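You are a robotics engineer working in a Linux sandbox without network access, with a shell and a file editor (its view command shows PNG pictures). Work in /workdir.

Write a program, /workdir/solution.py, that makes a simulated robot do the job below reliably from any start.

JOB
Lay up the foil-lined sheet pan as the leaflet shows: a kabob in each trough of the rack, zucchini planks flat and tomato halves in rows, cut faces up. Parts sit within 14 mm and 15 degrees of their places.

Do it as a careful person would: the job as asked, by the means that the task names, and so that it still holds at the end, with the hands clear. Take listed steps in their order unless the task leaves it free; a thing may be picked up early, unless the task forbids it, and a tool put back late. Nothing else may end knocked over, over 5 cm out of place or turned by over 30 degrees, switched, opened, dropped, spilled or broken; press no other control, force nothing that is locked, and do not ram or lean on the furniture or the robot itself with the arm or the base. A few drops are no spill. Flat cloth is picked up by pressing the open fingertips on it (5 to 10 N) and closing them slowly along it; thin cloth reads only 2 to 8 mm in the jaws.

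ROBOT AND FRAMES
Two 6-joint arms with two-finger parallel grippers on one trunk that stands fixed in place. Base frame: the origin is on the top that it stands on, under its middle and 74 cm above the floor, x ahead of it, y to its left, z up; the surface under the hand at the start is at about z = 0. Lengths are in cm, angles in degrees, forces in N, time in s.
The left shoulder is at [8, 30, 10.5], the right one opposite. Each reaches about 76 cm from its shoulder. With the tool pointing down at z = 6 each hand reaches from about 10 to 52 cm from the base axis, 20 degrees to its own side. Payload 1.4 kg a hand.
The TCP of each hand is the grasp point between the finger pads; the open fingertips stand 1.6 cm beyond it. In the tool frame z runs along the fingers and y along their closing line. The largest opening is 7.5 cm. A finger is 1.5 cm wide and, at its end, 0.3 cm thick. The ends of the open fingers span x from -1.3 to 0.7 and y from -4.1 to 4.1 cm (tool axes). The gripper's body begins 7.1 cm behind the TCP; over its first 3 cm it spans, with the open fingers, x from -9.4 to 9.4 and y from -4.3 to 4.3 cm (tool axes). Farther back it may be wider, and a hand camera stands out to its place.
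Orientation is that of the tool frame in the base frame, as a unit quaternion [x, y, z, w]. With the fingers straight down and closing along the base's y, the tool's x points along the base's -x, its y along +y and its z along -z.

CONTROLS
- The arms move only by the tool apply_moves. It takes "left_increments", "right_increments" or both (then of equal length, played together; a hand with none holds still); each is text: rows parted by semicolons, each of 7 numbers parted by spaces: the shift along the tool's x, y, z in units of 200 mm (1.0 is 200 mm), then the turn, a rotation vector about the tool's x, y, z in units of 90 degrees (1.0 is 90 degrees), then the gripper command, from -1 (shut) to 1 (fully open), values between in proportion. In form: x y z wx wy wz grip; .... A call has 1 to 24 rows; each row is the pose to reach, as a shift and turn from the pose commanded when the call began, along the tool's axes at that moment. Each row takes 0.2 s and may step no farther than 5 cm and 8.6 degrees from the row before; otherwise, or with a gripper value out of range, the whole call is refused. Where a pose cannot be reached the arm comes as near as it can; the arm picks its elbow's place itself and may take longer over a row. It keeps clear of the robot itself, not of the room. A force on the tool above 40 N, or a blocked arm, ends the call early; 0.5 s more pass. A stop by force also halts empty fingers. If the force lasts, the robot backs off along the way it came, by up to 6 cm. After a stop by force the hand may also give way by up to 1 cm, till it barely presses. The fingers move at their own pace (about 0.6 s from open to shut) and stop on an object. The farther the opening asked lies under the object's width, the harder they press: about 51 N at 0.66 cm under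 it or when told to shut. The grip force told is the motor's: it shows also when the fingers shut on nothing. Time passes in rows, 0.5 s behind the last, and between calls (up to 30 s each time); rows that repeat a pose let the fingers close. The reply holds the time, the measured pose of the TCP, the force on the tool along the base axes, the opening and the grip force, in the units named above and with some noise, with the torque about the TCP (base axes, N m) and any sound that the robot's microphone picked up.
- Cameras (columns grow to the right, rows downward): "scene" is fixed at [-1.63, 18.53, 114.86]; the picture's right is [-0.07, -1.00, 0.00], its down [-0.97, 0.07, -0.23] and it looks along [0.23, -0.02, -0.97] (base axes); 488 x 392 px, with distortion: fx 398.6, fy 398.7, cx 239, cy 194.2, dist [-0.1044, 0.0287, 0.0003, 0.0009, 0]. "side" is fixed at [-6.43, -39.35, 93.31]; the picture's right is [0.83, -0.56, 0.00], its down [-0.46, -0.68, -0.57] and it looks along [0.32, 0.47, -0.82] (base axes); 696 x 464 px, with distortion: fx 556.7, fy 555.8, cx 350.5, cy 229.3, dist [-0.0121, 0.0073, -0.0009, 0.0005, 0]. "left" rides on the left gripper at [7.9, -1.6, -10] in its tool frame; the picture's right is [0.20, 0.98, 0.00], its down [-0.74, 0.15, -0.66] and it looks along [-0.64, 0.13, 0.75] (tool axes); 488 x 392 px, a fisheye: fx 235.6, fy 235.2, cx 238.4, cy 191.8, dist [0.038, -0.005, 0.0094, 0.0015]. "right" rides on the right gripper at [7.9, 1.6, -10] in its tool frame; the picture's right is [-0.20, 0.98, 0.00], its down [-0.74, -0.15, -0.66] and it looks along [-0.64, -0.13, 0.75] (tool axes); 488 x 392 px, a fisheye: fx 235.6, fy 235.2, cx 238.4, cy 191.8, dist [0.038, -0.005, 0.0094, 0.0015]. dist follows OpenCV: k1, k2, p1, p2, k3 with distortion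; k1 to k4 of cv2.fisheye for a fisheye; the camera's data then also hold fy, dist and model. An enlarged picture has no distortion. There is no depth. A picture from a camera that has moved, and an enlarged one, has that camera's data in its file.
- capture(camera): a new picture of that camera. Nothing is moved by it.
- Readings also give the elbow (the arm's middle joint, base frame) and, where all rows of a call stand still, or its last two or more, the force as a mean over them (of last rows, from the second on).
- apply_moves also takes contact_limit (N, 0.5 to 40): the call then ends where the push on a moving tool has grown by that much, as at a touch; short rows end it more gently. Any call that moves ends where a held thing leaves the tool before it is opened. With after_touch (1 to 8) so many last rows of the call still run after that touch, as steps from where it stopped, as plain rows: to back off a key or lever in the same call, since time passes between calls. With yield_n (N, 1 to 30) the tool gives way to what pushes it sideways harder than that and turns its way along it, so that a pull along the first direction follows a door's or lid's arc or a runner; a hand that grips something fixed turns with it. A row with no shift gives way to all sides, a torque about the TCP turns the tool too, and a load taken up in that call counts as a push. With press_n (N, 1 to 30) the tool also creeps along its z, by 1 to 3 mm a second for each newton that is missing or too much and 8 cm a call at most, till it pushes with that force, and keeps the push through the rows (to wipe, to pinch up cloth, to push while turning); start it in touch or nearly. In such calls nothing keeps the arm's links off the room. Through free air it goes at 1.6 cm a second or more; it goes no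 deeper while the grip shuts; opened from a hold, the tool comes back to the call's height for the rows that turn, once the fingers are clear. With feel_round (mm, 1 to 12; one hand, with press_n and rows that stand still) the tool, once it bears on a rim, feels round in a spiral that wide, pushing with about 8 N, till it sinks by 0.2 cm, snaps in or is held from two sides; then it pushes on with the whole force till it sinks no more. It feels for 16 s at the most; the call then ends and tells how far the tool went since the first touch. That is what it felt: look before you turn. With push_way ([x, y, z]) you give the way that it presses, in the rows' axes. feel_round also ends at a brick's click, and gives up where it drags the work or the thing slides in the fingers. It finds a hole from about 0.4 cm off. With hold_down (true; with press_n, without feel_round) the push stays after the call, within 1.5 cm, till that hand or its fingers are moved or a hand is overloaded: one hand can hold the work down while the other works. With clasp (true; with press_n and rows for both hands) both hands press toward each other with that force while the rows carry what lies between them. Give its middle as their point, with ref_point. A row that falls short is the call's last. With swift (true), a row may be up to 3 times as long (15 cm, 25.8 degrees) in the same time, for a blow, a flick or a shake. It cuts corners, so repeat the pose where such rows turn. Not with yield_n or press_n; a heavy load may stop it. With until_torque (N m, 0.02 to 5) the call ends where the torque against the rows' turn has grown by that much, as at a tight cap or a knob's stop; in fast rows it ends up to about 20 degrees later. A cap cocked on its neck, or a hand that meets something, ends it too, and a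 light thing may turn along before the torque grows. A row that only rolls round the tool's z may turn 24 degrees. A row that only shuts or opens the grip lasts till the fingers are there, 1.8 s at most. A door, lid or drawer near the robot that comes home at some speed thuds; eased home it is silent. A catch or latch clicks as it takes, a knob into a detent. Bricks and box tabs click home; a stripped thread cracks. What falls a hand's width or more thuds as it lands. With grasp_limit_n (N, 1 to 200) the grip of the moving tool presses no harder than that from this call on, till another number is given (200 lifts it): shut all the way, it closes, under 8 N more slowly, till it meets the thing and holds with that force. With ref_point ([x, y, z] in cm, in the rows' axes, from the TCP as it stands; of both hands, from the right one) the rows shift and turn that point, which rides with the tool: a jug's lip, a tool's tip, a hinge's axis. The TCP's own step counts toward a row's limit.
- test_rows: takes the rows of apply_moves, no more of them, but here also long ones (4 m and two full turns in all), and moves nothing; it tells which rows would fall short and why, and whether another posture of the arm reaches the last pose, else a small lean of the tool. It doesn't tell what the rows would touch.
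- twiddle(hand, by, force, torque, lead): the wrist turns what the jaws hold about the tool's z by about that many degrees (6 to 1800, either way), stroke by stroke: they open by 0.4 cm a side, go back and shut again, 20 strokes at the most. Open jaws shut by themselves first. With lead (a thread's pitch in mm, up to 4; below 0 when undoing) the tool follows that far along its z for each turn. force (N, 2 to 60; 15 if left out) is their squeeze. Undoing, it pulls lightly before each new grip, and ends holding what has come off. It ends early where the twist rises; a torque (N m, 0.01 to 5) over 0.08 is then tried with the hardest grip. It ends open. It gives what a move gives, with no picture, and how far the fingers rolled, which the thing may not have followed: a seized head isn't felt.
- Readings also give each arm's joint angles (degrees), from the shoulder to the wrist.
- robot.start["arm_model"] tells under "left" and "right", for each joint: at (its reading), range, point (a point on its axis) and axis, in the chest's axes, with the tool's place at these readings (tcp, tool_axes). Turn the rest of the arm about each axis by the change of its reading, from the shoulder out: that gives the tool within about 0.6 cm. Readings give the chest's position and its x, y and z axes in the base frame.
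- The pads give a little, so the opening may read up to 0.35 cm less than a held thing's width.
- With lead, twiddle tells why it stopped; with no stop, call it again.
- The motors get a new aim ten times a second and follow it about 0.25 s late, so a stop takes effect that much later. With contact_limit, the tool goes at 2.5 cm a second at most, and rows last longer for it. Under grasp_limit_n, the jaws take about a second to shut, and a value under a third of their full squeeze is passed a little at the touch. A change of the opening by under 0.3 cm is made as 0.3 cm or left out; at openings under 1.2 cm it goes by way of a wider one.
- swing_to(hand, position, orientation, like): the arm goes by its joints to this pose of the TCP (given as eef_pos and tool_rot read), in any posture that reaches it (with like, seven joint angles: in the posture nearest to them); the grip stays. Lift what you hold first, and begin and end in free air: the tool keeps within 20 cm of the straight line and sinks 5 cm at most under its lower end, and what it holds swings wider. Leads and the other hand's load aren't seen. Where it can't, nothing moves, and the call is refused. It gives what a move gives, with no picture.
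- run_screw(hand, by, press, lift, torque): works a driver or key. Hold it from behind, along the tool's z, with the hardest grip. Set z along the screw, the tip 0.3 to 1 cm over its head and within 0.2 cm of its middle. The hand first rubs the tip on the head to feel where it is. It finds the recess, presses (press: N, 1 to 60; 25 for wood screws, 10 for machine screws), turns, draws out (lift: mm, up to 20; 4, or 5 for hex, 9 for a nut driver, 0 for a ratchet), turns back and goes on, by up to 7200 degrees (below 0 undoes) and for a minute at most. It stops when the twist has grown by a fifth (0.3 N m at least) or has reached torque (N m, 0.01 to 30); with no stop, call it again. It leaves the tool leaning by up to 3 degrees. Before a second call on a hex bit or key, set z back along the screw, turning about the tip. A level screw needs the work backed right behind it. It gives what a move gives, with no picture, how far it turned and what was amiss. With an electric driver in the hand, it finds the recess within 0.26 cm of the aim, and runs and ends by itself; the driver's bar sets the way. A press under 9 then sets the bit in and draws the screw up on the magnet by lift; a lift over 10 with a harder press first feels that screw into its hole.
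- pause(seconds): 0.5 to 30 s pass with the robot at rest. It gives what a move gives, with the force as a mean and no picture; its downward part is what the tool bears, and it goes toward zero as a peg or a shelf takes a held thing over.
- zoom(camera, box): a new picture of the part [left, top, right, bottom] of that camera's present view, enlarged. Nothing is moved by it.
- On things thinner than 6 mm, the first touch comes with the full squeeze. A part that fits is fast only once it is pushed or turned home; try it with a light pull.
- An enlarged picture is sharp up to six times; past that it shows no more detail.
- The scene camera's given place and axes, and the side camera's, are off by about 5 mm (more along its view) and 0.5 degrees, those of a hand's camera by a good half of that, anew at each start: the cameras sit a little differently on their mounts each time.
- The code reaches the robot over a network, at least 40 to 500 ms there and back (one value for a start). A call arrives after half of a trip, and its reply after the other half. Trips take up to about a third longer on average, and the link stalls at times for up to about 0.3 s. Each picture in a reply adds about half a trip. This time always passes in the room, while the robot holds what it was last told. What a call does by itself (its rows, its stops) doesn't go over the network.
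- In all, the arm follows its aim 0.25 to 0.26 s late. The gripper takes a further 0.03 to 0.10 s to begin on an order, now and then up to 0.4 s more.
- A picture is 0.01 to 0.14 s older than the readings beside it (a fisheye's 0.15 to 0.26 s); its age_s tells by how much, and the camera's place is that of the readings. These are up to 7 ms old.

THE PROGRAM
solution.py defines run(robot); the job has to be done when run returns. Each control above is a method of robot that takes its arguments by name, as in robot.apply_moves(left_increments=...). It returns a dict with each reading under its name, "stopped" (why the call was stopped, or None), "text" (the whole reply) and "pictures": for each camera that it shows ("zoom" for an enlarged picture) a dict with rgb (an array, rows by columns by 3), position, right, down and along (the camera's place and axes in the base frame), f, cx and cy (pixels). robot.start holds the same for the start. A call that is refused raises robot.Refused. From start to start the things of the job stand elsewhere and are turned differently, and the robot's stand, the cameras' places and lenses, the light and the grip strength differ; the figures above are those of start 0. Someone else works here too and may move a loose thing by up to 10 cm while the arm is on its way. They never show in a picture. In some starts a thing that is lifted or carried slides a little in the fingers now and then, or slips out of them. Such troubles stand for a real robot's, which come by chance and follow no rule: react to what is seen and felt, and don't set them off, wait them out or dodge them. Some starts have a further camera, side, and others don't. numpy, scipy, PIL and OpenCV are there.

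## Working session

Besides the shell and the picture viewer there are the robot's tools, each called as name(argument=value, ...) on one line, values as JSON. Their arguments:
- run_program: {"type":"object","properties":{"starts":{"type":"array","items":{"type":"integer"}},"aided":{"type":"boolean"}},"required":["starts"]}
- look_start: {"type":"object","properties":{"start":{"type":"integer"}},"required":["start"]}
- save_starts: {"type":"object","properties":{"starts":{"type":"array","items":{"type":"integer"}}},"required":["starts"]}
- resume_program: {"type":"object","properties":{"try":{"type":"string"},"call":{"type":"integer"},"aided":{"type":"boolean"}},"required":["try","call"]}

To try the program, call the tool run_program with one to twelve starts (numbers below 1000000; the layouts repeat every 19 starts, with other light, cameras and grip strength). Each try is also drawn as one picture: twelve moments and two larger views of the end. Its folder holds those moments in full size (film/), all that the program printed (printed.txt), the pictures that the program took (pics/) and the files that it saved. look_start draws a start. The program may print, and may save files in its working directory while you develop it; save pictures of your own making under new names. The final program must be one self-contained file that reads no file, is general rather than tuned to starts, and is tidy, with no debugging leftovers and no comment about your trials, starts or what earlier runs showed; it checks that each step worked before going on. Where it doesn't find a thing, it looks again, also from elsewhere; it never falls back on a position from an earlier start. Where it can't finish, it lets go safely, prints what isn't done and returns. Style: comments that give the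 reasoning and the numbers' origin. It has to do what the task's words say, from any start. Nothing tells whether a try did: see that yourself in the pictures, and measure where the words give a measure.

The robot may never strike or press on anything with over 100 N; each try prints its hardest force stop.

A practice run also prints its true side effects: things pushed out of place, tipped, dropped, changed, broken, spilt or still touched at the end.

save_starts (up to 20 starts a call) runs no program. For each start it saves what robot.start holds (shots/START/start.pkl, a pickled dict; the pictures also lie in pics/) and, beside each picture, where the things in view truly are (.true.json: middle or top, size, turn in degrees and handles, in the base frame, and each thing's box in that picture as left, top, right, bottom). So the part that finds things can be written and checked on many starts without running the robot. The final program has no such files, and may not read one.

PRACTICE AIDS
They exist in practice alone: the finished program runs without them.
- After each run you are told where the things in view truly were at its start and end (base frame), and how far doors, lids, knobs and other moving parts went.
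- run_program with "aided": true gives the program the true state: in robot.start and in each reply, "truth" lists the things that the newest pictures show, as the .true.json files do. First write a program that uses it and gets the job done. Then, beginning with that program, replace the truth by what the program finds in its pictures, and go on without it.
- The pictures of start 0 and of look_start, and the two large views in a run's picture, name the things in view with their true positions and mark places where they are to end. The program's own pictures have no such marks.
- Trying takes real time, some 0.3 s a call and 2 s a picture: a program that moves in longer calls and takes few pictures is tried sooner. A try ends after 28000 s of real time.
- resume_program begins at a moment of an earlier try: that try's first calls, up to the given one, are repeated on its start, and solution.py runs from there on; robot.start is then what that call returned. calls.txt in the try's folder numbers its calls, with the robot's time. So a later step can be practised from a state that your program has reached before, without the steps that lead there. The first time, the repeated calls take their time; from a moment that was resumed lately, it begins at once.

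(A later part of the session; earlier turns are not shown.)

run_program(starts=[2,5,7,8], aided=true)

```text
start 2: the program ran to its end; ended at 906 s after 540 calls; force stops 0; side effects: none; picture: runs/034_start2/film.png
truly, at the start (base frame, cm): foil-lined sheet pan middle [35.3, 8.7, 1.2], turned -6.0 degrees; kabob rack middle [24.4, 39.6, 1.8], turned -22.0 degrees; shaped beef kabob middle [40.6, 59.0, 1.5], turned 118.0 degrees; zucchini plank middle [19.4, -15.9, 0.9], turned 38.0 degrees; shaped beef kabob middle [68.8, 40.6, 1.5], turned -89.0 degrees; zucchini plank middle [31.5, -14.0, 1.3], turned 2.0 degrees; shaped beef kabob middle [47.3, 42.7, 1.9], turned 124.0 degrees; zucchini plank middle [41.7, -17.7, 1.3], turned -89.0 degrees; shaped beef kabob middle [60.0, 34.3, 1.5], turned -22.0 degrees; zucchini plank middle [48.3, -17.0, 1.3], turned -96.0 degrees; tomato half middle [29.7, -27.9, 1.6], turned -91.0 degrees; tomato half middle [66.3, -26.8, 1.2], turned -56.0 degrees; tomato half middle [51.9, -39.1, 1.2], turned -70.0 degrees; vegetable platter middle [38.3, -21.9, 0.6], turned -91.0 degrees; meat platter middle [39.4, 39.5, 0.6], turned -90.0 degrees; checked tea towel middle [35.6, -54.0, 1.8], its own corners [[32.6, -46.0, 0.1], [26.8, -51.8, 1.8], [42.5, -64.5, 0.1], [49.5, -49.7, 0.1]], 33% lying open
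truly, at the end (base frame, cm): foil-lined sheet pan middle [35.3, 8.7, 1.2], turned -6.0 degrees; kabob rack middle [36.2, 17.2, 1.7], turned 84.0 degrees; shaped beef kabob middle [38.6, 17.0, 2.8], turned 84.0 degrees; zucchini plank middle [42.3, 4.2, 1.3], turned 85.0 degrees; shaped beef kabob middle [29.0, 17.7, 2.8], turned 84.0 degrees; zucchini plank middle [27.6, 5.7, 1.3], turned 85.0 degrees; shaped beef kabob middle [43.4, 16.5, 2.8], turned 84.0 degrees; zucchini plank middle [37.6, 4.7, 1.3], turned -94.0 degrees; shaped beef kabob middle [33.8, 17.6, 2.9], turned -95.0 degrees; zucchini plank middle [32.6, 5.1, 1.3], turned -94.0 degrees; tomato half middle [40.9, -3.9, 1.6], turned -91.0 degrees; tomato half middle [27.9, -2.5, 1.6], turned -20.0 degrees; tomato half middle [34.3, -3.3, 1.6], turned -35.0 degrees; checked tea towel middle [35.6, -54.0, 1.8], its own corners [[32.6, -46.0, 0.1], [26.8, -51.8, 1.8], [42.5, -64.5, 0.1], [49.5, -49.7, 0.1]], 33% lying open
The pan is laid up as the leaflet shows.

start 5: the program ran to its end; ended at 888 s after 653 calls; force stops 0; side effects: none; picture: runs/034_start5/film.png
truly, at the start (base frame, cm): foil-lined sheet pan middle [38.6, -2.9, 1.2], turned 1.0 degrees; kabob rack middle [26.0, 34.9, 1.8], turned 144.0 degrees; shaped beef kabob middle [43.5, 47.0, 1.5], turned 124.0 degrees; zucchini plank middle [13.3, -4.8, 0.9], turned -83.0 degrees; shaped beef kabob middle [61.8, 32.9, 1.5], turned 70.0 degrees; zucchini plank middle [16.2, -28.3, 0.9], turned -115.0 degrees; shaped beef kabob middle [46.9, 26.8, 1.9], turned 2.0 degrees; zucchini plank middle [42.7, -29.2, 1.3], turned -88.0 degrees; shaped beef kabob middle [46.3, 21.4, 1.9], turned -2.0 degrees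; zucchini plank middle [49.3, -28.4, 1.3], turned -95.0 degrees; tomato half middle [32.8, -39.5, 1.6], turned -94.0 degrees; tomato half middle [42.0, -52.8, 1.2], turned -136.0 degrees; tomato half middle [65.5, -31.0, 1.2], turned -125.0 degrees; meat platter middle [39.4, 29.5, 0.6], turned -90.0 degrees; vegetable platter middle [39.4, -33.5, 0.6], turned -90.0 degrees; checked tea towel middle [35.6, -64.0, 1.8], its own corners [[32.6, -56.0, 0.1], [26.8, -61.8, 1.8], [42.5, -74.5, 0.1], [49.5, -59.7, 0.1]], 33% lying open
truly, at the end (base frame, cm): foil-lined sheet pan middle [38.5, -2.9, 1.2], turned 1.0 degrees; kabob rack middle [38.4, 5.3, 1.7], turned 91.0 degrees; shaped beef kabob middle [45.6, 5.5, 2.9], turned 91.0 degrees; zucchini plank middle [36.2, -6.9, 1.3], turned -88.0 degrees; shaped beef kabob middle [31.2, 5.4, 2.9], turned 91.0 degrees; zucchini plank middle [31.2, -6.9, 1.3], turned 92.0 degrees; shaped beef kabob middle [40.7, 5.5, 2.9], turned -89.0 degrees; zucchini plank middle [41.1, -6.6, 1.3], turned -89.0 degrees; shaped beef kabob middle [36.1, 5.2, 2.9], turned -89.0 degrees; zucchini plank middle [46.1, -6.7, 1.3], turned -89.0 degrees; tomato half middle [45.5, -14.9, 1.6], turned -94.0 degrees; tomato half middle [38.8, -14.9, 1.6], turned -160.0 degrees; tomato half middle [32.4, -15.0, 1.6], turned -88.0 degrees
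The plank needs another try: the arm cannot get there.
The plank needs another try: the arm cannot get there.
The pan is laid up as the leaflet shows.

start 7: the program ran to its end; ended at 1015 s after 639 calls; force stops 0; side effects: none; picture: runs/034_start7/film.png
truly, at the start (base frame, cm): foil-lined sheet pan middle [39.7, 19.5, 1.2], turned -4.0 degrees; kabob rack middle [20.8, 50.4, 1.7], turned -1.0 degrees; shaped beef kabob middle [50.7, 68.2, 1.5], turned 112.0 degrees; zucchini plank middle [11.0, 1.9, 0.9], turned 78.0 degrees; shaped beef kabob middle [57.8, 54.0, 1.5], turned -68.0 degrees; zucchini plank middle [30.7, -8.6, 1.3], turned 118.0 degrees; shaped beef kabob middle [45.4, 50.2, 1.9], turned 11.0 degrees; zucchini plank middle [42.5, -18.9, 1.3], turned -175.0 degrees; shaped beef kabob middle [41.7, 65.7, 1.5], turned -173.0 degrees; zucchini plank middle [49.3, -8.4, 1.3], turned -95.0 degrees; tomato half middle [30.9, -19.5, 1.6], turned -90.0 degrees; tomato half middle [59.6, -12.9, 1.2], turned 68.0 degrees; tomato half middle [44.4, -27.1, 1.3], turned -81.0 degrees; checked tea towel middle [35.6, -44.0, 1.8], its own corners [[32.6, -36.0, 0.1], [26.8, -41.8, 1.8], [42.5, -54.5, 0.1], [49.5, -39.7, 0.1]], 33% lying open; meat platter middle [37.5, 51.7, 0.6], turned -81.0 degrees; vegetable platter middle [39.4, -13.5, 0.6], turned -90.0 degrees
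truly, at the end (base frame, cm): foil-lined sheet pan middle [39.7, 19.5, 1.2], turned -4.0 degrees; kabob rack middle [40.1, 27.8, 1.7], turned 86.0 degrees; shaped beef kabob middle [33.0, 28.3, 2.9], turned 86.0 degrees; zucchini plank middle [31.9, 16.4, 1.3], turned 86.0 degrees; shaped beef kabob middle [42.5, 27.5, 2.9], turned -94.0 degrees; zucchini plank middle [41.8, 15.6, 1.3], turned 87.0 degrees; shaped beef kabob middle [47.3, 27.1, 2.8], turned 86.0 degrees; zucchini plank middle [46.9, 15.4, 1.3], turned -94.0 degrees; shaped beef kabob middle [37.8, 28.1, 2.9], turned -94.0 degrees; zucchini plank middle [37.0, 15.9, 1.3], turned -93.0 degrees; tomato half middle [39.1, 7.7, 1.6], turned -103.0 degrees; tomato half middle [45.7, 7.4, 1.6], turned 69.0 degrees; tomato half middle [32.8, 8.2, 1.6], turned 28.0 degrees; checked tea towel middle [35.6, -44.0, 1.8], its own corners [[32.6, -36.0, 0.1], [26.8, -41.8, 1.8], [42.5, -54.5, 0.1], [49.5, -39.7, 0.1]], 33% lying open
The pan is laid up as the leaflet shows.

start 8: the program ran to its end; ended at 932 s after 574 calls; force stops 0; side effects: none; picture: runs/034_start8/film.png
truly, at the start (base frame, cm): foil-lined sheet pan middle [36.9, 17.2, 1.2], turned -3.0 degrees; kabob rack middle [32.6, 49.5, 1.7], turned 0.0 degrees; shaped beef kabob middle [52.8, 68.3, 1.5], turned -138.0 degrees; zucchini plank middle [15.0, 11.3, 0.9], turned 114.0 degrees; shaped beef kabob middle [47.2, 53.0, 1.9], turned 15.0 degrees; zucchini plank middle [41.4, -32.3, 0.9], turned -5.0 degrees; shaped beef kabob middle [46.9, 46.8, 1.9], turned 2.0 degrees; zucchini plank middle [42.7, -9.2, 1.3], turned -88.0 degrees; shaped beef kabob middle [60.9, 51.5, 1.5], turned -84.0 degrees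; zucchini plank middle [49.3, -8.4, 1.3], turned -95.0 degrees; tomato half middle [13.7, -2.7, 1.2], turned -66.0 degrees; tomato half middle [60.7, -8.5, 1.2], turned 53.0 degrees; tomato half middle [35.2, -11.3, 1.6], turned -24.0 degrees; checked tea towel middle [35.6, -44.0, 1.8], its own corners [[32.6, -36.0, 0.1], [26.8, -41.8, 1.8], [42.5, -54.5, 0.1], [49.5, -39.7, 0.1]], 33% lying open; vegetable platter middle [39.4, -13.5, 0.6], turned -90.0 degrees; meat platter middle [39.4, 49.5, 0.6], turned -90.0 degrees
truly, at the end (base frame, cm): foil-lined sheet pan middle [36.9, 17.2, 1.2], turned -3.0 degrees; kabob rack middle [37.7, 25.7, 1.7], turned 87.0 degrees; shaped beef kabob middle [30.6, 25.5, 2.9], turned 87.0 degrees; zucchini plank middle [39.2, 13.2, 1.3], turned 88.0 degrees; shaped beef kabob middle [40.1, 25.5, 2.9], turned 87.0 degrees; zucchini plank middle [44.2, 13.2, 1.3], turned 87.0 degrees; shaped beef kabob middle [44.9, 25.3, 2.9], turned 87.0 degrees; zucchini plank middle [34.3, 13.5, 1.3], turned -92.0 degrees; shaped beef kabob middle [35.3, 25.8, 2.9], turned -93.0 degrees; zucchini plank middle [29.6, 14.0, 1.3], turned -91.0 degrees; tomato half middle [36.6, 5.4, 1.6], turned -55.0 degrees; tomato half middle [30.5, 5.7, 1.6], turned 5.0 degrees; tomato half middle [43.2, 4.9, 1.6], turned -24.0 degrees; checked tea towel middle [35.6, -44.0, 1.8], its own corners [[32.6, -36.0, 0.1], [26.8, -41.8, 1.8], [42.5, -54.5, 0.1], [49.5, -39.7, 0.1]], 33% lying open
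The pan is laid up as the leaflet shows.
```

```bash
cd /workdir; python3 ev.py runs/034_*; cat o1.txt o2.txt | cut -c1-150; grep -h -E "TEXT|doubtful|STOPPED" runs/034_*/log.txt | cut -c1-190 | awk '{k=$3$4$5$6$7; if(k!=p) print; p=k}' | head -30; grep -h "shut" runs/034_*/log.txt | awk '{printf "%s/%s ",$4,$5} END{print ""}'; grep "MOVE plank \[ 15" runs/034_start5/log.txt | cut -c1-180
```

```text
034_start2 r1 0.05 (+0.0 +0.0) 0° k4 0.22 (+0.0 +0.0) 1° p4 0.34 (+0.1 -0.1) 2° t3 0.37 (+0.3 -0.1) 0° | moves 12 search 0 tilted [30, 5]
034_start5 r1 0.30 (+0.0 -0.3) 0° k4 0.38 (+0.0 -0.2) 0° p4 0.48 (+0.1 -0.2) 1° t3 0.37 (+0.2 -0.2) 0° | moves 14 search 0 tilted [1, 3, 7, 1]
034_start7 r1 0.26 (-0.2 -0.2) 0° k4 0.40 (-0.1 -0.2) 0° p4 0.41 (-0.0 -0.0) 1° t3 0.45 (+0.3 +0.1) 0° | moves 15 search 0 tilted [31, 32, 31]
034_start8 r1 0.36 (+0.4 +0.0) 0° k4 0.69 (+0.4 -0.1) 0° p4 0.35 (+0.1 -0.1) 2° t3 0.74 (+0.5 -0.0) 0° | moves 13 search 0 tilted [6, 1, 1, 29]
== 8
kabob [52.8 68.3]  l [36.   0.   0.   0.   0.9] [0.   0.   5.1  1.44 1.98]  4.9
kabob [60.9 51.5]  l [0.  0.  0.  0.  0.6] [22.    0.    3.7   4.    0.45]  5.6
plank [ 41.4 -32.3]  r [18.  0.  0.  0.  1.] [0.   0.   4.3  1.69 0.6 ]  1.3
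tomato [ 35.2 -11.3]  l [-10.    0.    0.    0.    1.2] [0.   0.   6.6  0.13 0.11]  11.8
tomato [60.7 -8.5]  r [36.   0.   0.   0.   1.2] [0.   0.   6.6  1.44 1.44]  1.9
12 moves The pan is laid up as the leaflet shows.
== 0
12 moves The pan is laid up as the leaflet shows.
== 1
plank [ 37.7 -19.2]  r [18.  0.  0.  0.  1.] [0.   0.   5.7  0.36 0.36]  9.9
12 moves The pan is laid up as the leaflet shows.
== 2
kabob [47.3 42.7]  l [0.  0.  0.  0.  0.9] [0.  0.  5.1 0.  0. ]  9.6
kabob [40.6 59. ]  l [0.  0.  0.  0.  0.9] [0.  0.  5.1 0.  0. ]  9.7
kabob [60.  34.3]  l [31.   0.   0.   0.   0.9] [-8.   18.    4.64  3.42  1.43]  15.8
kabob [68.8 40.6]  l [0.  0.  0.  0.  0.3] [-33.     0.     3.7    7.89   0.9 ]  13.6
tomato [ 66.3 -26.8]  r [36.   0.   0.   0.   1.2] [0.   0.   6.6  1.44 1.44]  1.9
12 moves The pan is laid up as the leaflet shows.
== 3
12 moves The pan is laid up as the leaflet shows.
== 4
12 moves The pan is laid up as the leaflet shows.
== 5
plank [ 16.2 -28.3]  r [0. 7. 0. 0. 1.] [7.   0.   5.7  2.09 0.6 ]  2.5
tomato [ 65.5 -31. ]  r [31.   0.   0.   0.   1.2] [0.   0.   6.6  1.36 1.07]  2.0
12 moves The pan is laid up as the leaflet shows.
== 6
kabob [61.6 33.5]  l [0.  0.  0.  0.  0.6] [15.    0.    5.1   1.85  0.45]  1.1
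12 moves The pan is laid up as the leaflet shows.
== 7
kabob [57.8 54. ]  l [0.  0.  0.  0.  0.6] [15.    0.    5.1   2.11  0.45]  2.5
kabob [50.7 68.2]  l [-10.    0.    0.    0.    0.6] [15.    0.    4.3   2.2   0.56]  2.7
kabob [41.7 65.7]  l [25.   0.   0.   0.   0.3] [-8.    0.    5.1   2.1   1.59]  1.1
plank [49.3 -8.4] RELAY [21.5 12.5] r [10.  0.  0.  0.  1.] [0.   0.   4.9  0.35 0.11]  3.2
13 moves The pan is laid up as the leaflet shows.
== 9
12 moves The pan is laid up as the leaflet shows.
== 10
12 moves The pan is laid up as the leaflet shows.
== 11
12 moves The pan is laid up as the leaflet shows.
== 12
kabob [43.3 37.7]  l [0.  0.  0.  0.  0.9] [-8.   0.   5.1  0.6  0. ]  8.8
kabob [61.6 50.8]  l [-20.    0.    0.    0.    0.6] [-15.     0.     5.1    2.79   0.89]  1.1
plank [ 41.2 -14.4] RELAY [24.   7.5] r [0. 0. 0. 0. 1.] [0.  0.  5.7 0.  0. ]  2.7
13 moves The pan is laid up as the leaflet shows.
== 13
kabob [61.5 52.1]  l [36.   0.   0.   0.   0.9] [0.   0.   5.1  1.44 1.8 ]  1.1
plank [49.3 -8.4]  r [25.  0.  0.  0.  1.] [0.   0.   4.9  0.95 0.69]  8.0
tomato [16.2  0.8]  l [0.  0.  0.  0.  1.2] [0.  0.  6.6 0.  0. ]  10.3
12 moves The pan is laid up as the leaflet shows.
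== 14
kabob [46.  36.7]  l [0.  0.  0.  0.  0.9] [0.   0.   4.3  0.24 0.  ]  8.7
kabob [63.1 39.7]  l [25.   0.   0.   0.   0.6] [ -8.   -18.     6.04   3.38   1.14]  5.0
tomato [ 62.9 -20.8]  r [31.   0.   0.   0.   1.2] [0.   0.   6.6  1.07 1.07]  5.2
12 moves The pan is laid up as the leaflet shows.
== 15
plank [ 49.3 -28.4]  r [10.  0.  0.  0.  1.] [0.   0.   4.9  0.35 0.11]  8.9
plank [ 61.6 -32.1] RELAY [16.5  7.5] r [-20.   0.   0.   0.   1.] [  0.   -18.     6.67   1.81   0.47]  5.2
13 moves The pan is laid up as the leaflet shows.
== 16
kabob [58.7 38.8]  l [-10.    0.    0.    0.    0.6] [-15.     0.     5.1    2.04   0.56]  1.5
tomato [ 67.7 -19.5]  r [40.   0.   0.   0.   1.2] [0.   0.   6.6  1.85 1.78]  1.7
12 moves The pan is laid up as the leaflet shows.
== 17
plank [ 22.8 -47.6]  r [0.   0.   0.   0.   0.75] [0.   0.   4.3  1.65 0.5 ]  1.4
tomato [ 52.8 -31.3]  r [0.  0.  0.  0.  1.2] [0.  0.  6.6 0.  0. ]  8.6
12 moves The pan is laid up as the leaflet shows.
== 18
12 moves The pan is laid up as the leaflet shows.
 252 132   TEXT left hand would fall short: row 17, 18, 19, 20, 21, 22, 23 (row 17: joint 6 at its end (1 is at the shoulder); short by 1.9 cm and 179.0 degrees; another posture of the arm r
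 252 132   doubtful [59.81 33.58  1.55] [25.   0.   0.   0.   0.9]
 252 133   TEXT left hand would fall short: row 17, 18, 19, 20, 21, 22, 23 (row 17: joint 6 at its end (1 is at the shoulder); short by 1.9 cm and 178.0 degrees; another posture of the arm r
 252 133   doubtful [59.81 33.58  1.55] [25.   0.   0.   0.   0.6]
 252 134   TEXT left hand would fall short: row 17, 18, 19, 20, 21, 22, 23 (row 17: joint 6 at its end (1 is at the shoulder); short by 1.9 cm and 179.0 degrees; another posture of the arm r
 252 134   doubtful [59.81 33.58  1.55] [31.   0.   0.   0.   0.9]
 252 135   TEXT left hand would fall short: row 17 (row 17: joint 6 at its end (1 is at the shoulder); short by 1.6 cm and 185.0 degrees; another posture of the arm reaches the last pose)
 252 135   doubtful [59.81 33.58  1.55] [18.   0.   0.   0.   0.9]
 252 136   TEXT left hand would fall short: row 17, 18, 19, 20, 21, 22, 23 (row 17: joint 6 at its end (1 is at the shoulder); short by 1.9 cm and 178.0 degrees; another posture of the arm r
 252 136   doubtful [59.81 33.58  1.55] [31.   0.   0.   0.   0.6]
 252 137   TEXT left hand would fall short: row 17 (row 17: joint 6 at its end (1 is at the shoulder); short by 1.6 cm and 185.0 degrees; another posture of the arm reaches the last pose)
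 252 137   doubtful [59.81 33.58  1.55] [18.   0.   0.   0.   0.6]
 252 138   TEXT left hand would fall short: row 17, 18, 19, 20, 21, 22, 23 (row 17: joint 6 at its end (1 is at the shoulder); short by 1.9 cm and 178.0 degrees; another posture of the arm r
 252 138   doubtful [59.81 33.58  1.55] [25.   0.   0.   0.   0.3]
 252 139   TEXT left hand would fall short: row 17, 18, 19, 20, 21, 22, 23 (row 17: joint 6 at its end (1 is at the shoulder); short by 1.9 cm and 179.0 degrees; another posture of the arm r
 252 139   doubtful [59.81 33.58  1.55] [36.   0.   0.   0.   0.9]
 252 140   TEXT left hand would fall short: row 17, 18, 19, 20, 21, 22, 23 (row 17: joint 6 at its end (1 is at the shoulder); short by 1.9 cm and 178.0 degrees; another posture of the arm r
 252 140   doubtful [59.81 33.58  1.55] [36.   0.   0.   0.   0.6]
 252 141   TEXT left hand would fall short: row 17, 18, 19, 20, 21, 22, 23 (row 17: joint 6 at its end (1 is at the shoulder); short by 1.9 cm and 179.0 degrees; another posture of the arm r
 252 141   doubtful [59.81 33.58  1.55] [40.   0.   0.   0.   0.9]
 252 142   TEXT left hand would fall short: row 17, 18, 19, 20, 21, 22, 23 (row 17: joint 6 at its end (1 is at the shoulder); short by 1.9 cm and 178.0 degrees; another posture of the arm r
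 252 142   doubtful [59.81 33.58  1.55] [31.   0.   0.   0.   0.3]
 252 143   TEXT left hand would fall short: row 17 (row 17: joint 6 at its end (1 is at the shoulder); short by 1.6 cm and 185.0 degrees; another posture of the arm reaches the last pose)
 252 143   doubtful [59.81 33.58  1.55] [18.   0.   0.   0.   0.3]
 252 144   TEXT left hand would fall short: row 8, 16 (row 8: joint 4 at its end (1 is at the shoulder); short by 11.7 cm and 324.0 degrees; another posture of the arm reaches the last pose)
 252 144   doubtful [68.58 39.8   1.55] [-20.    0.    0.    0.    0.3]
 252 145   TEXT left hand would fall short: row 9, 15 (row 9: the arm can't take that pose from this posture; short by 11.0 cm and 305.0 degrees; another posture of the arm reaches the last 
 252 145   doubtful [68.58 39.8   1.55] [0.  0.  0.  0.  0.3]
 327 179   TEXT left hand would fall short: row 8, 16 (row 8: joint 4 at its end (1 is at the shoulder); short by 11.7 cm and 323.0 degrees; another posture of the arm reaches the last pose)
 327 179   doubtful [68.58 39.81  1.55] [-20.    0.    0.    0.    0.3]
3.35/29.6 3.0/5.0 3.0/5.3 3.0/5.3 3.0/8.0 3.59/4.4 3.59/4.6 3.59/4.5 3.55/4.3 4.52/3.2 4.56/2.6 4.52/2.6 3.36/31.2 3.0/5.5 3.0/6.9 3.1/4.6 3.05/8.3 3.6/5.4 3.6/4.8 3.6/5.3 3.5/8.0 4.56/3.0 4.56/2.4 4.51/2.5 3.37/26.8 3.0/5.6 2.97/7.3 3.27/5.5 2.97/6.4 3.56/4.4 3.56/5.5 3.56/5.4 3.5/9.7 3.56/6.1 3.56/4.1 3.56/5.1 4.52/2.3 4.55/2.5 4.55/2.0 3.33/28.8 3.0/5.4 2.97/7.9 3.02/3.1 3.0/5.8 3.56/7.3 3.58/5.9 3.58/5.4 3.58/5.3 3.56/6.4 4.54/3.4 4.54/3.4 4.51/2.8 
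 596 469 MOVE plank [ 15.63 -28.32   0.9 ] 67.68 -> [30.33 -6.94  1.3 ] right [0.   7.   0.   0.   0.75] lean 7.0 skew 0 5.7 2.58 1.45
 632 496 MOVE plank [ 15.63 -28.32   0.9 ] 67.67 -> [30.33 -6.94  1.3 ] right [0.   7.   0.   0.   0.75] lean 7.0 skew 0 5.7 2.59 1.45
 670 524 MOVE plank [ 15.63 -28.32   0.9 ] 67.68 -> [30.33 -6.93  1.3 ] right [-30.   7.   0.   0.   1.] lean 7.0 skew 0 5.7 3.1 3.79
```

```bash
cd /workdir && ls && wc -l src/*.py && cat build.py && cat sub.py
```

```text
a1.py
a2.py
a3.py
a4.py
a5.py
a6.py
a7.py
b1.py
b2.py
b3.py
build.py
c1.py
c10.py
c11.py
c2.py
c3.py
c4.py
c5.py
c6.py
c7.py
c8.py
c9.py
cam.py
d1.py
d2.py
d3.py
dev.py
e1.py
e2.py
ev.py
g1.py
g2.py
g3.py
g4.py
g5.py
g6.py
g7.py
g8.py
kin.py
lib.py
mont.py
o1.txt
o2.txt
p1.py
p2.py
p3.py
p4.py
p5.py
p6.py
pandata.pkl
pics
poses.pkl
q1.py
q2.py
q3.py
rackviews.pkl
reachX.pkl
rect_leaf.py
runs
shim.py
shots
solution.py
src
start0
sub.py
t1.py
t2.py
t3.py
truth.py
v
vis.py
   63 src/p0_base.py
  108 src/p1_things.py
  187 src/p2_view.py
  243 src/p3_survey.py
  263 src/p4_arm.py
  294 src/p5_plan.py
  370 src/p6_job.py
 1528 total
import glob,sys,re
parts=sorted(glob.glob('/workdir/src/p*.py'))
src=''.join(open(p).read() for p in parts)
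clean=''.join(l for l in src.splitlines(True) if not l.rstrip().endswith('#D'))
open('/workdir/lib.py','w').write(src+'\ndef log(*a): pass\ndbg_rack=dbg_locate=dbg_seen=dbg_force=dbg_survey=log\n')
if sys.argv[1:]==['final']: open('/workdir/solution.py','w').write(clean)
elif len(sys.argv)>1: open('/workdir/solution.py','w').write(src+''.join('\n'+open(a).read() for a in sys.argv[1:]))
def sub(f,a,b):
    f='/workdir/src/'+[n for n in __import__('os').listdir('/workdir/src') if n.startswith(f)][0]
    s=open(f).read();assert s.count(a)==1,(f,a,s.count(a));open(f,'w').write(s.replace(a,b))
def between(f,a,b,new):
    f='/workdir/src/'+[n for n in __import__('os').listdir('/workdir/src') if n.startswith(f)][0]
    s=open(f).read();assert s.count(a)==1,(f,a,s.count(a));i=s.index(a);j=s.index(b,i) if b else len(s);open(f,'w').write(s[:i]+new+s[j:])
```

```bash
cd /workdir && cat src/p0*.py src/p1*.py src/p2*.py
```

```text
"""Lay up the sheet pan as its leaflet shows: rack, kabobs, zucchini planks, tomato halves.

The work goes in rounds. With both arms parked, the scene camera tells where everything lies; the
first part of the leaflet's order that is not yet in its place is then moved by one hand. A part
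that was shifted by someone, slipped or landed badly is simply met again in the next round.

The arms' readings are off by millimetres and degrees, so each hand finds its true pose by fitting
the outlines of the surveyed things to its own picture, and learns its error as it goes.

Lengths are in cm. Angles are in degrees, except in rotation vectors (radians). All places are in
the base frame as the scene camera sees it.
"""
import collections
import contextlib
import copy
import functools
import itertools

import cv2
import numpy as np
from scipy.spatial.transform import Rotation

# ---------------------------------------------------------------- geometry

UP = np.array([0., 0., 1.])


def turn(vector):
    return Rotation.from_rotvec(np.array(vector, float)).as_matrix()


def turn_vector(R):
    return Rotation.from_matrix(R).as_rotvec()


def about(axis, degrees):
    """Rotation about base axis 0, 1 or 2."""
    c, s = np.cos(np.radians(degrees)), np.sin(np.radians(degrees))
    i, j = (axis + 1) % 3, (axis + 2) % 3
    R = np.eye(3)
    R[i, i], R[i, j], R[j, i], R[j, j] = c, -s, s, c
    return R


def wrap(degrees, period=360):
    return (degrees + period / 2) % period - period / 2


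def heading(vector):
    return np.degrees(np.arctan2(vector[1], vector[0]))


def norm(vectors):
    return np.linalg.norm(vectors, axis=-1)


def grid(*axes):
    return np.array(list(itertools.product(*axes)), float)


def ramp(value, low, high):
    return np.clip((value - low) / (high - low), 0, 1)


# ---------------------------------------------------------------- the things

def ring(radius, z):
    a = np.radians(np.arange(0, 360, 15))
    return np.c_[radius * np.cos(a), radius * np.sin(a), np.full(len(a), z)]


def rounded(a, b, radius, z):
    return np.array([[sx * (a - radius + radius * np.cos(t)), sy * (b - radius + radius * np.sin(t)), z]
                     for sx in (1, -1) for sy in (1, -1) for t in np.radians([0, 30, 60, 90])])


# Convex hulls about each thing's middle, as measured in close pictures. x runs along a kabob or a
# plank, and across the short side of the pan and the platters.
HULL = {
    'tomato': np.vstack([ring(r, 1.15 - d) for d, r in ((0, 2.4), (.7, 2.35), (1.4, 2.), (2., 1.5), (2.3, 1.))]),
    'plank': np.array([[x + .12 * y * s * k, y * s * k, .9 - d] for s in (1, -1)
                       for d, k in ((0, 1), (.6, .97), (1.2, .83), (1.8, .55))
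                       for x, y in ((-4.43, 1.75), (0, 1.83), (4.43, 1.75))]),
    'kabob': np.vstack([ring(r, s * x)[:, ::-1] for s in (1, -1)
                        for x, r in ((0, 1.55), (3, 1.5), (4.1, 1.25), (4.8, .8), (5.2, .15))]),
    'rack': grid((-6.2, 6.2), (-9.4, 9.4), (-1.3, 1.3)),
    'platter': np.vstack([rounded(11.5, 14.5, 1.8, .6), rounded(11.5, 14.5, 1.8, .4), rounded(10.7, 13.7, 1.5, -.6)]),
    'pan': np.vstack([rounded(12.3, 17.2, 1.8, 1.), rounded(10.5, 15.3, 1.5, -1.2)]),
    # A folded card, about the middle of its front foot; x points to the wall behind it.
    'leaflet': np.array([[x, y, z] for x, z in ((0, 0), (15.3, 26.5), (19.3, 0)) for y in (-21, 21)]),
}
HALF_HEIGHT = {kind: -points[:, 2].min() for kind, points in HULL.items()}
COLOUR = {'tomato': 'red', 'kabob': 'red', 'plank': 'green', 'rack': 'sharp', 'fingers': 'sharp',
          'pan': 'foil', 'platter': 'pale', 'leaflet': 'pale'}
FOOD = ('kabob', 'plank', 'tomato')
STEPS = ('rack', *FOOD)         # in the leaflet's order

# The rack is four open half-pipes along its x between two end plates.
ROWS = np.array([7.08, 2.36, -2.36, -7.08])
RIM_HALF, RIM_Z, TROUGH_Z = 1.45, .25, -.35

# The points on which each thing may rest.
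UNDERSIDE = {
    'tomato': HULL['tomato'][48:],
    'plank': np.vstack([grid(np.linspace(-4.3, 4.3, 21), (-y, y), [z]) for y, z in ((1, -.9), (1.5, -.3))]),
    'kabob': np.array([[x, 0, np.interp(abs(x), (2.5, 4.1, 4.8), (-1.55, -1.25, -.8))] for x in np.linspace(-4.8, 4.8, 25)]),
    'rack': np.vstack([grid((-6.1, 6.1), np.linspace(-9.4, 9.4, 41), [-1.3]), grid(np.linspace(-5.5, 5.5, 21), ROWS, [-.6])]),
}
# Half sizes, heights of floor and rim, and from how far inside the edge to how far the wall slopes.
TRAYS = {'platter': (11.5, 14.5, .4, 1.2, (.7, 1.6)), 'pan': (12.3, 17.2, .4, 2.4, (1.2, 2.))}

# A finger's two edges as its hand's camera sees them, from the tip up, with the jaws wide open
# (tool axes; averaged over many pictures).
FINGER_EDGES = np.array([[[-.37, 3.75, 1.54], [-1.49, 3.75, .34], [-2.43, 3.75, -.96], [-3.15, 3.75, -2.36]],
                         [[.53, 4.11, 1.54], [.53, 4.31, .34], [.53, 4.56, -.96], [.53, 5.13, -2.36]]])

# Things that are found by straight edges: the ends of each edge, and the points to look at per edge.
LINES = {
    'rack': (np.array([[[-5.4, y + s * RIM_HALF, RIM_Z], [5.4, y + s * RIM_HALF, RIM_Z]] for y in ROWS for s in (1, -1)]
                      + [[[s * 6.05, -9.4, 1.3], [s * 6.05, 9.4, 1.3]] for s in (1, -1)]), 10),
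    'fingers': (np.array([edge[i:i + 2] * [1, s, 1] for edge in FINGER_EDGES for i in range(3) for s in (1, -1)]), 4),
}


class Thing:
    def __init__(self, kind, p, R):
        self.kind, self.p, self.R = kind, np.array(p, float), R

    @property
    def yaw(self):
        return heading(self.R[:, 0])

    def hull(self):
        return HULL[self.kind] @ self.R.T + self.p

    def local(self, points):
        return (points - self.p) @ self.R

    def moved(self, motion, pivot):
        """The thing after a shift (motion[:3]) and a turn (motion[3:]) about the pivot."""
        Q = turn(motion[3:])
        return Thing(self.kind, pivot + motion[:3] + Q @ (self.p - pivot), Q @ self.R)

    def outline(self, eye):
        """Points on the edges that show from the eye, and the edges' directions, anticlockwise."""
        if self.kind in LINES:
            ends, count = LINES[self.kind]
            a, b = np.split(ends @ self.R.T + self.p, 2, axis=1)
            points = a + (b - a) * (np.arange(count)[:, None] + .5) / count
            along = np.broadcast_to((b - a) / norm(b - a)[..., None], points.shape)
            return points.reshape(-1, 3), along.reshape(-1, 3)
        corners = self.hull()
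        if self.kind in FOOD:
            view, step = (self.p - eye) / norm(self.p - eye), .5
        else:
            view, step = -UP, 1.2
        u = np.cross(view, [.31, .72, .62])             # any direction that is not a line of sight
        u /= norm(u)
        rays = corners - eye
        flat = np.c_[rays @ u, rays @ np.cross(u, view)] / np.maximum(rays @ view, .4)[:, None]
        loop = corners[cv2.convexHull(flat.astype(np.float32), returnPoints=False)[:, 0]]
        loop = np.vstack([loop, loop[:1]])
        s = np.r_[0, np.cumsum(norm(np.diff(loop, axis=0)))]
        t = np.arange(step / 2, s[-1], step)
        behind, points, ahead = (np.stack([np.interp((t + d) % s[-1], s, loop[:, i]) for i in range(3)], 1)
                                 for d in (-.15, 0, .15))
        along = (ahead - behind) / norm(ahead - behind)[:, None]
        if self.kind == 'leaflet':                      # higher up, the pale wall is behind it
            return points[points[:, 2] < 5], along[points[:, 2] < 5]
        return points, along


# ---------------------------------------------------------------- pictures

COUNTER = grid(range(-4, 67, 5), range(-60, 71, 5), [0])       # surely on the counter's top


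def sample(image, uv):
    flat = uv.reshape(-1, uv.shape[-2], 2).astype(np.float32)
    return cv2.remap(image, flat[..., 0], flat[..., 1], cv2.INTER_LINEAR, borderValue=0).reshape(uv.shape[:-1])


def colour_maps(rgb, counter):
    """How red, how green and how pale (not wood) each pixel is, from 0 to 1.

    In logarithms of colour ratios, brightness drops out and a colour cast is a mere shift. Wood
    and all grey things lie on one line there, so the pixels that show the counter tell the shift.
    Meat lies 0.28 to one side of that line, tomato more, zucchini 0.26 to the other side; grey
    lies 0.45 along it from wood, and the blue platter 0.6.
    """
    smooth = cv2.GaussianBlur(rgb.astype(np.float32), (0, 0), .7)
    log = np.log(smooth + 8)
    u, v = log[..., 0] - log[..., 1], log[..., 2] - log[..., 1]
    across, along = .8 * u + .6 * v, .8 * v - .6 * u
    lit = (smooth.max(2) > 40) & (smooth.max(2) < 245) & (np.abs(across) < .18)
    wood = lit & counter & (along < -.33)
    if wood.mean() > .03:
        across, along = across - np.median(across[wood]), along - np.median(along[wood])
    elif lit.any():
        across, along = across - np.median(across[lit]), along + .53    # wood's usual place
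    light = np.log(rgb.astype(np.float32).mean(2) + 30)
    return {'red': ramp(across, .07, .22),
            'green': ramp(-across - .25 * np.maximum(along - .15, 0), .05, .2),
            'pale': ramp(along, .08, .26),
            'light': light, 'glitter': glitter(light)}


def glitter(light):
    """How strongly the brightness changes in every direction at once, from 0 to 1.

    The foil mirrors the room's colours, but its crumpled rim always glitters (0.05 and more),
    while wood, platters and straight edges stay under 0.015.
    """
    dx, dy = cv2.Sobel(light, -1, 1, 0) / 8, cv2.Sobel(light, -1, 0, 1) / 8
    a, b, c = (cv2.GaussianBlur(product, (0, 0), 1.5) for product in (dx * dx, dx * dy, dy * dy))
    least = np.sqrt(np.maximum((a + c) / 2 - np.hypot((a - c) / 2, b), 0))
    return cv2.erode(ramp(least, .015, .05), np.ones((5, 5)))           # takes back the blur's spread


class View:
    """A picture with its camera: a zoom (no distortion), a fixed camera or a hand's fisheye."""

    def __init__(self, picture):
        self.rgb = picture['rgb']
        self.P = np.array(picture['position'], float)
        u, _, v = np.linalg.svd(np.array([picture['right'], picture['down'], picture['along']], float).T)
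        self.R = u @ v
        self.f = np.array([picture['f'], picture.get('fy', picture['f'])])
        self.c = np.array([picture['cx'], picture['cy']])
        self.fisheye = picture.get('model') == 'fisheye'
        self.dist = picture.get('dist')
        self.free = np.ones(self.rgb.shape[:2], np.float32)     # 0 where the hand itself is in the way
        self.maps = colour_maps(self.rgb, self.paint(COUNTER) > 0)
        # Foil is merely pale where it glares or is seen from near by. From afar, the blur makes
        # pale things seem about 2 pixels larger.
        pale = self.maps['pale'] if self.fisheye else cv2.erode(self.maps['pale'], np.ones((5, 5)))
        self.maps['foil'] = np.maximum(self.maps['glitter'], pale)

    def placed(self, P, R):
        view = copy.copy(self)
        view.P, view.R = P, R
        return view

    def project(self, points):
        q = (points - self.P) @ self.R
        k = self.dist
        if self.fisheye:
            r = norm(q[..., :2]) + 1e-9
            t = np.minimum(np.arctan2(r, q[..., 2]), 1.5)       # far outside the picture anyway
            m = q[..., :2] * (t * np.polyval([*k[3::-1], 1], t * t) / r)[..., None]
        else:
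            m = q[..., :2] / np.maximum(q[..., 2:], 1e-3)
            if k is not None:                           # the tangential terms are under 0.2 px
                m = m * np.polyval([k[4], k[1], k[0], 1], np.minimum((m * m).sum(-1), 1))[..., None]
        return m * self.f + self.c

    def margin(self, uv):
        """How many pixels inside the frame."""
        return np.minimum(uv, np.array(self.free.shape[::-1]) - 1 - uv).min(-1)

    def paint(self, points):
        """Mask of the convex hull of the points."""
        mask = np.zeros(self.free.shape, np.uint8)
        cv2.fillConvexPoly(mask, cv2.convexHull(np.round(self.project(points)).clip(-9e3, 9e3).astype(np.int32)), 1)
        return mask

    def masked(self, points):
        """The view without what the points' convex hull covers, and 3 pixels round it."""
        view = copy.copy(self)
        view.free = self.free * (1 - cv2.dilate(self.paint(points), np.ones((7, 7), np.uint8)))
        return view

    def edges(self, colour, points, along, reach):
        """Looks across each outline point for its edge, about `reach` pixels to either side.

        Returns the outward normals, the edges' offsets in pixels, a belief from 0 to 1 in each,
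        and which points can be seen at all.
        """
        uv = self.project(points)
        tangent = self.project(points + .05 * along) - uv
        tangent /= norm(tangent)[:, None] + 1e-9
        normal = np.c_[-tangent[:, 1], tangent[:, 0]]
        half, k = int(2.5 * reach) + 2, max(2, int(reach / 2))
        line = uv[:, None] + (np.arange(-half - k, half + k) + .5)[:, None] * normal[:, None]
        hidden = sample(self.free, line) < .99
        if colour == 'sharp':
            # Bare metal has no colour of its own: take any sudden change of brightness that
            # keeps on along the line, which the foil's crinkles do not.
            light = np.mean([sample(self.maps['light'], line + d * tangent[:, None]) for d in range(-6, 7, 2)], 0)
            change = np.abs(np.diff(light, axis=1))
            change = cv2.GaussianBlur(change, (3, 1), .8) - cv2.blur(change, (9, 1))
            step = ramp(change[:, k - 1:1 - k], 0, .06)
        else:
            total = np.cumsum(np.pad(sample(self.maps[colour], line), ((0, 0), (1, 0))), 1)
            step = np.maximum(2 * total[:, k:-k] - total[:, :-2 * k] - total[:, 2 * k:], 0) / k
        blocked = np.cumsum(np.pad(hidden, ((0, 0), (1, 0))), 1)
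        strength = (step * (blocked[:, 2 * k:] == blocked[:, :-2 * k])) ** 3
        offsets = np.arange(-half, half + 1)
        rated = strength * np.exp(-.5 * (offsets / reach) ** 2)
        peak = strength * (np.abs(offsets - offsets[rated.argmax(1)][:, None]) <= k)
        offset = (peak * offsets).sum(1) / (peak.sum(1) + 1e-9)
        best = rated.max(1)
        return normal, offset, best / (best + .03), ~hidden[:, half + k - 2:half + k + 2].any(1)

    def support(self, thing):
        """The share of the thing's visible outline that has an edge, and the share that is visible."""
        points, along = thing.outline(self.P)
        _, offset, belief, seen = self.edges(COLOUR[thing.kind], points, along, 2)
        return (belief * np.exp(-.5 * (offset / 2) ** 2))[seen].sum() / max(seen.sum(), 1), seen.mean()


def fit(view, things, pivot, cov, reaches, start=None):
    """The rigid motion of the things about the pivot that lays their outlines on the picture's edges.

    cov is what is known of the motion beforehand. The search narrows over `reaches` (pixels).
    Returns the motion, the information that the picture gave on it, and a score for comparing fits.
    """
    motion = np.zeros(6) if start is None else start
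    prior = np.linalg.inv(cov)
    for reach in reaches:
        rows, offsets, weights, score = [], [], [], 0
        for thing in things:
            colour = COLOUR[thing.kind]
            points, along = thing.moved(motion, pivot).outline(view.P)
            normal, offset, belief, seen = view.edges(colour, points, along, reach)
            uv = view.project(points)
            slope = np.stack([((view.project(points + .01 * d) - uv) * normal).sum(1) / .01 for d in np.eye(3)], 1)
            # Outlines are known to about 0.1 cm (food, rack) or 0.2 cm (foil, platters), and
            # neighbouring points share their errors, so each counts as a quarter.
            noise = np.hypot(max(1, reach / 2), norm(slope) * (.15 if colour in ('pale', 'foil') else .06))
            rows.append(np.c_[slope, np.cross(points - pivot - motion[:3], slope)] / noise[:, None])
            offsets.append(offset / noise)
            weights.append(belief * seen / 4)
            score += ((belief * np.exp(-.5 * (offset / noise / 1.3) ** 2) - .3) * seen).sum()
        J, offsets, weights = np.vstack(rows), np.concatenate(offsets), np.concatenate(weights)
        step = np.zeros(6)
        for _ in range(4):                              # reweighting lets false edges drop out
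            w = weights / (1 + (offsets - J @ step) ** 2)
            information = J.T @ (J * w[:, None])
            step = np.linalg.solve(information + prior, J.T @ (w * offsets) - prior @ motion)
        motion = motion + step
    return motion, information, score - motion @ prior @ motion


def spread(shift, degrees):
    """Covariance of a motion from its standard deviations."""
    return np.diag(np.r_[np.ones(3) * shift, np.radians(np.ones(3) * degrees)] ** 2)


def best_fit(view, things, pivot, cov, tries):
    """fit, begun from several guesses so that a neighbouring edge does not catch it."""
    guesses = np.random.default_rng(0).multivariate_normal(np.zeros(6), cov * .7, tries)
    guesses[0] = 0
    wide = np.sqrt(cov[:3, :3].trace() / 3) * view.f[0] / norm(pivot - view.P)
    reaches = np.geomspace(np.clip(1.3 * wide, 4, 14), 2.5, 5)
    rough = max((fit(view, things, pivot, cov, reaches, guess) for guess in guesses), key=lambda result: result[2])
    return fit(view, things, pivot, cov, (2, 2, 1.5), rough[0])
```

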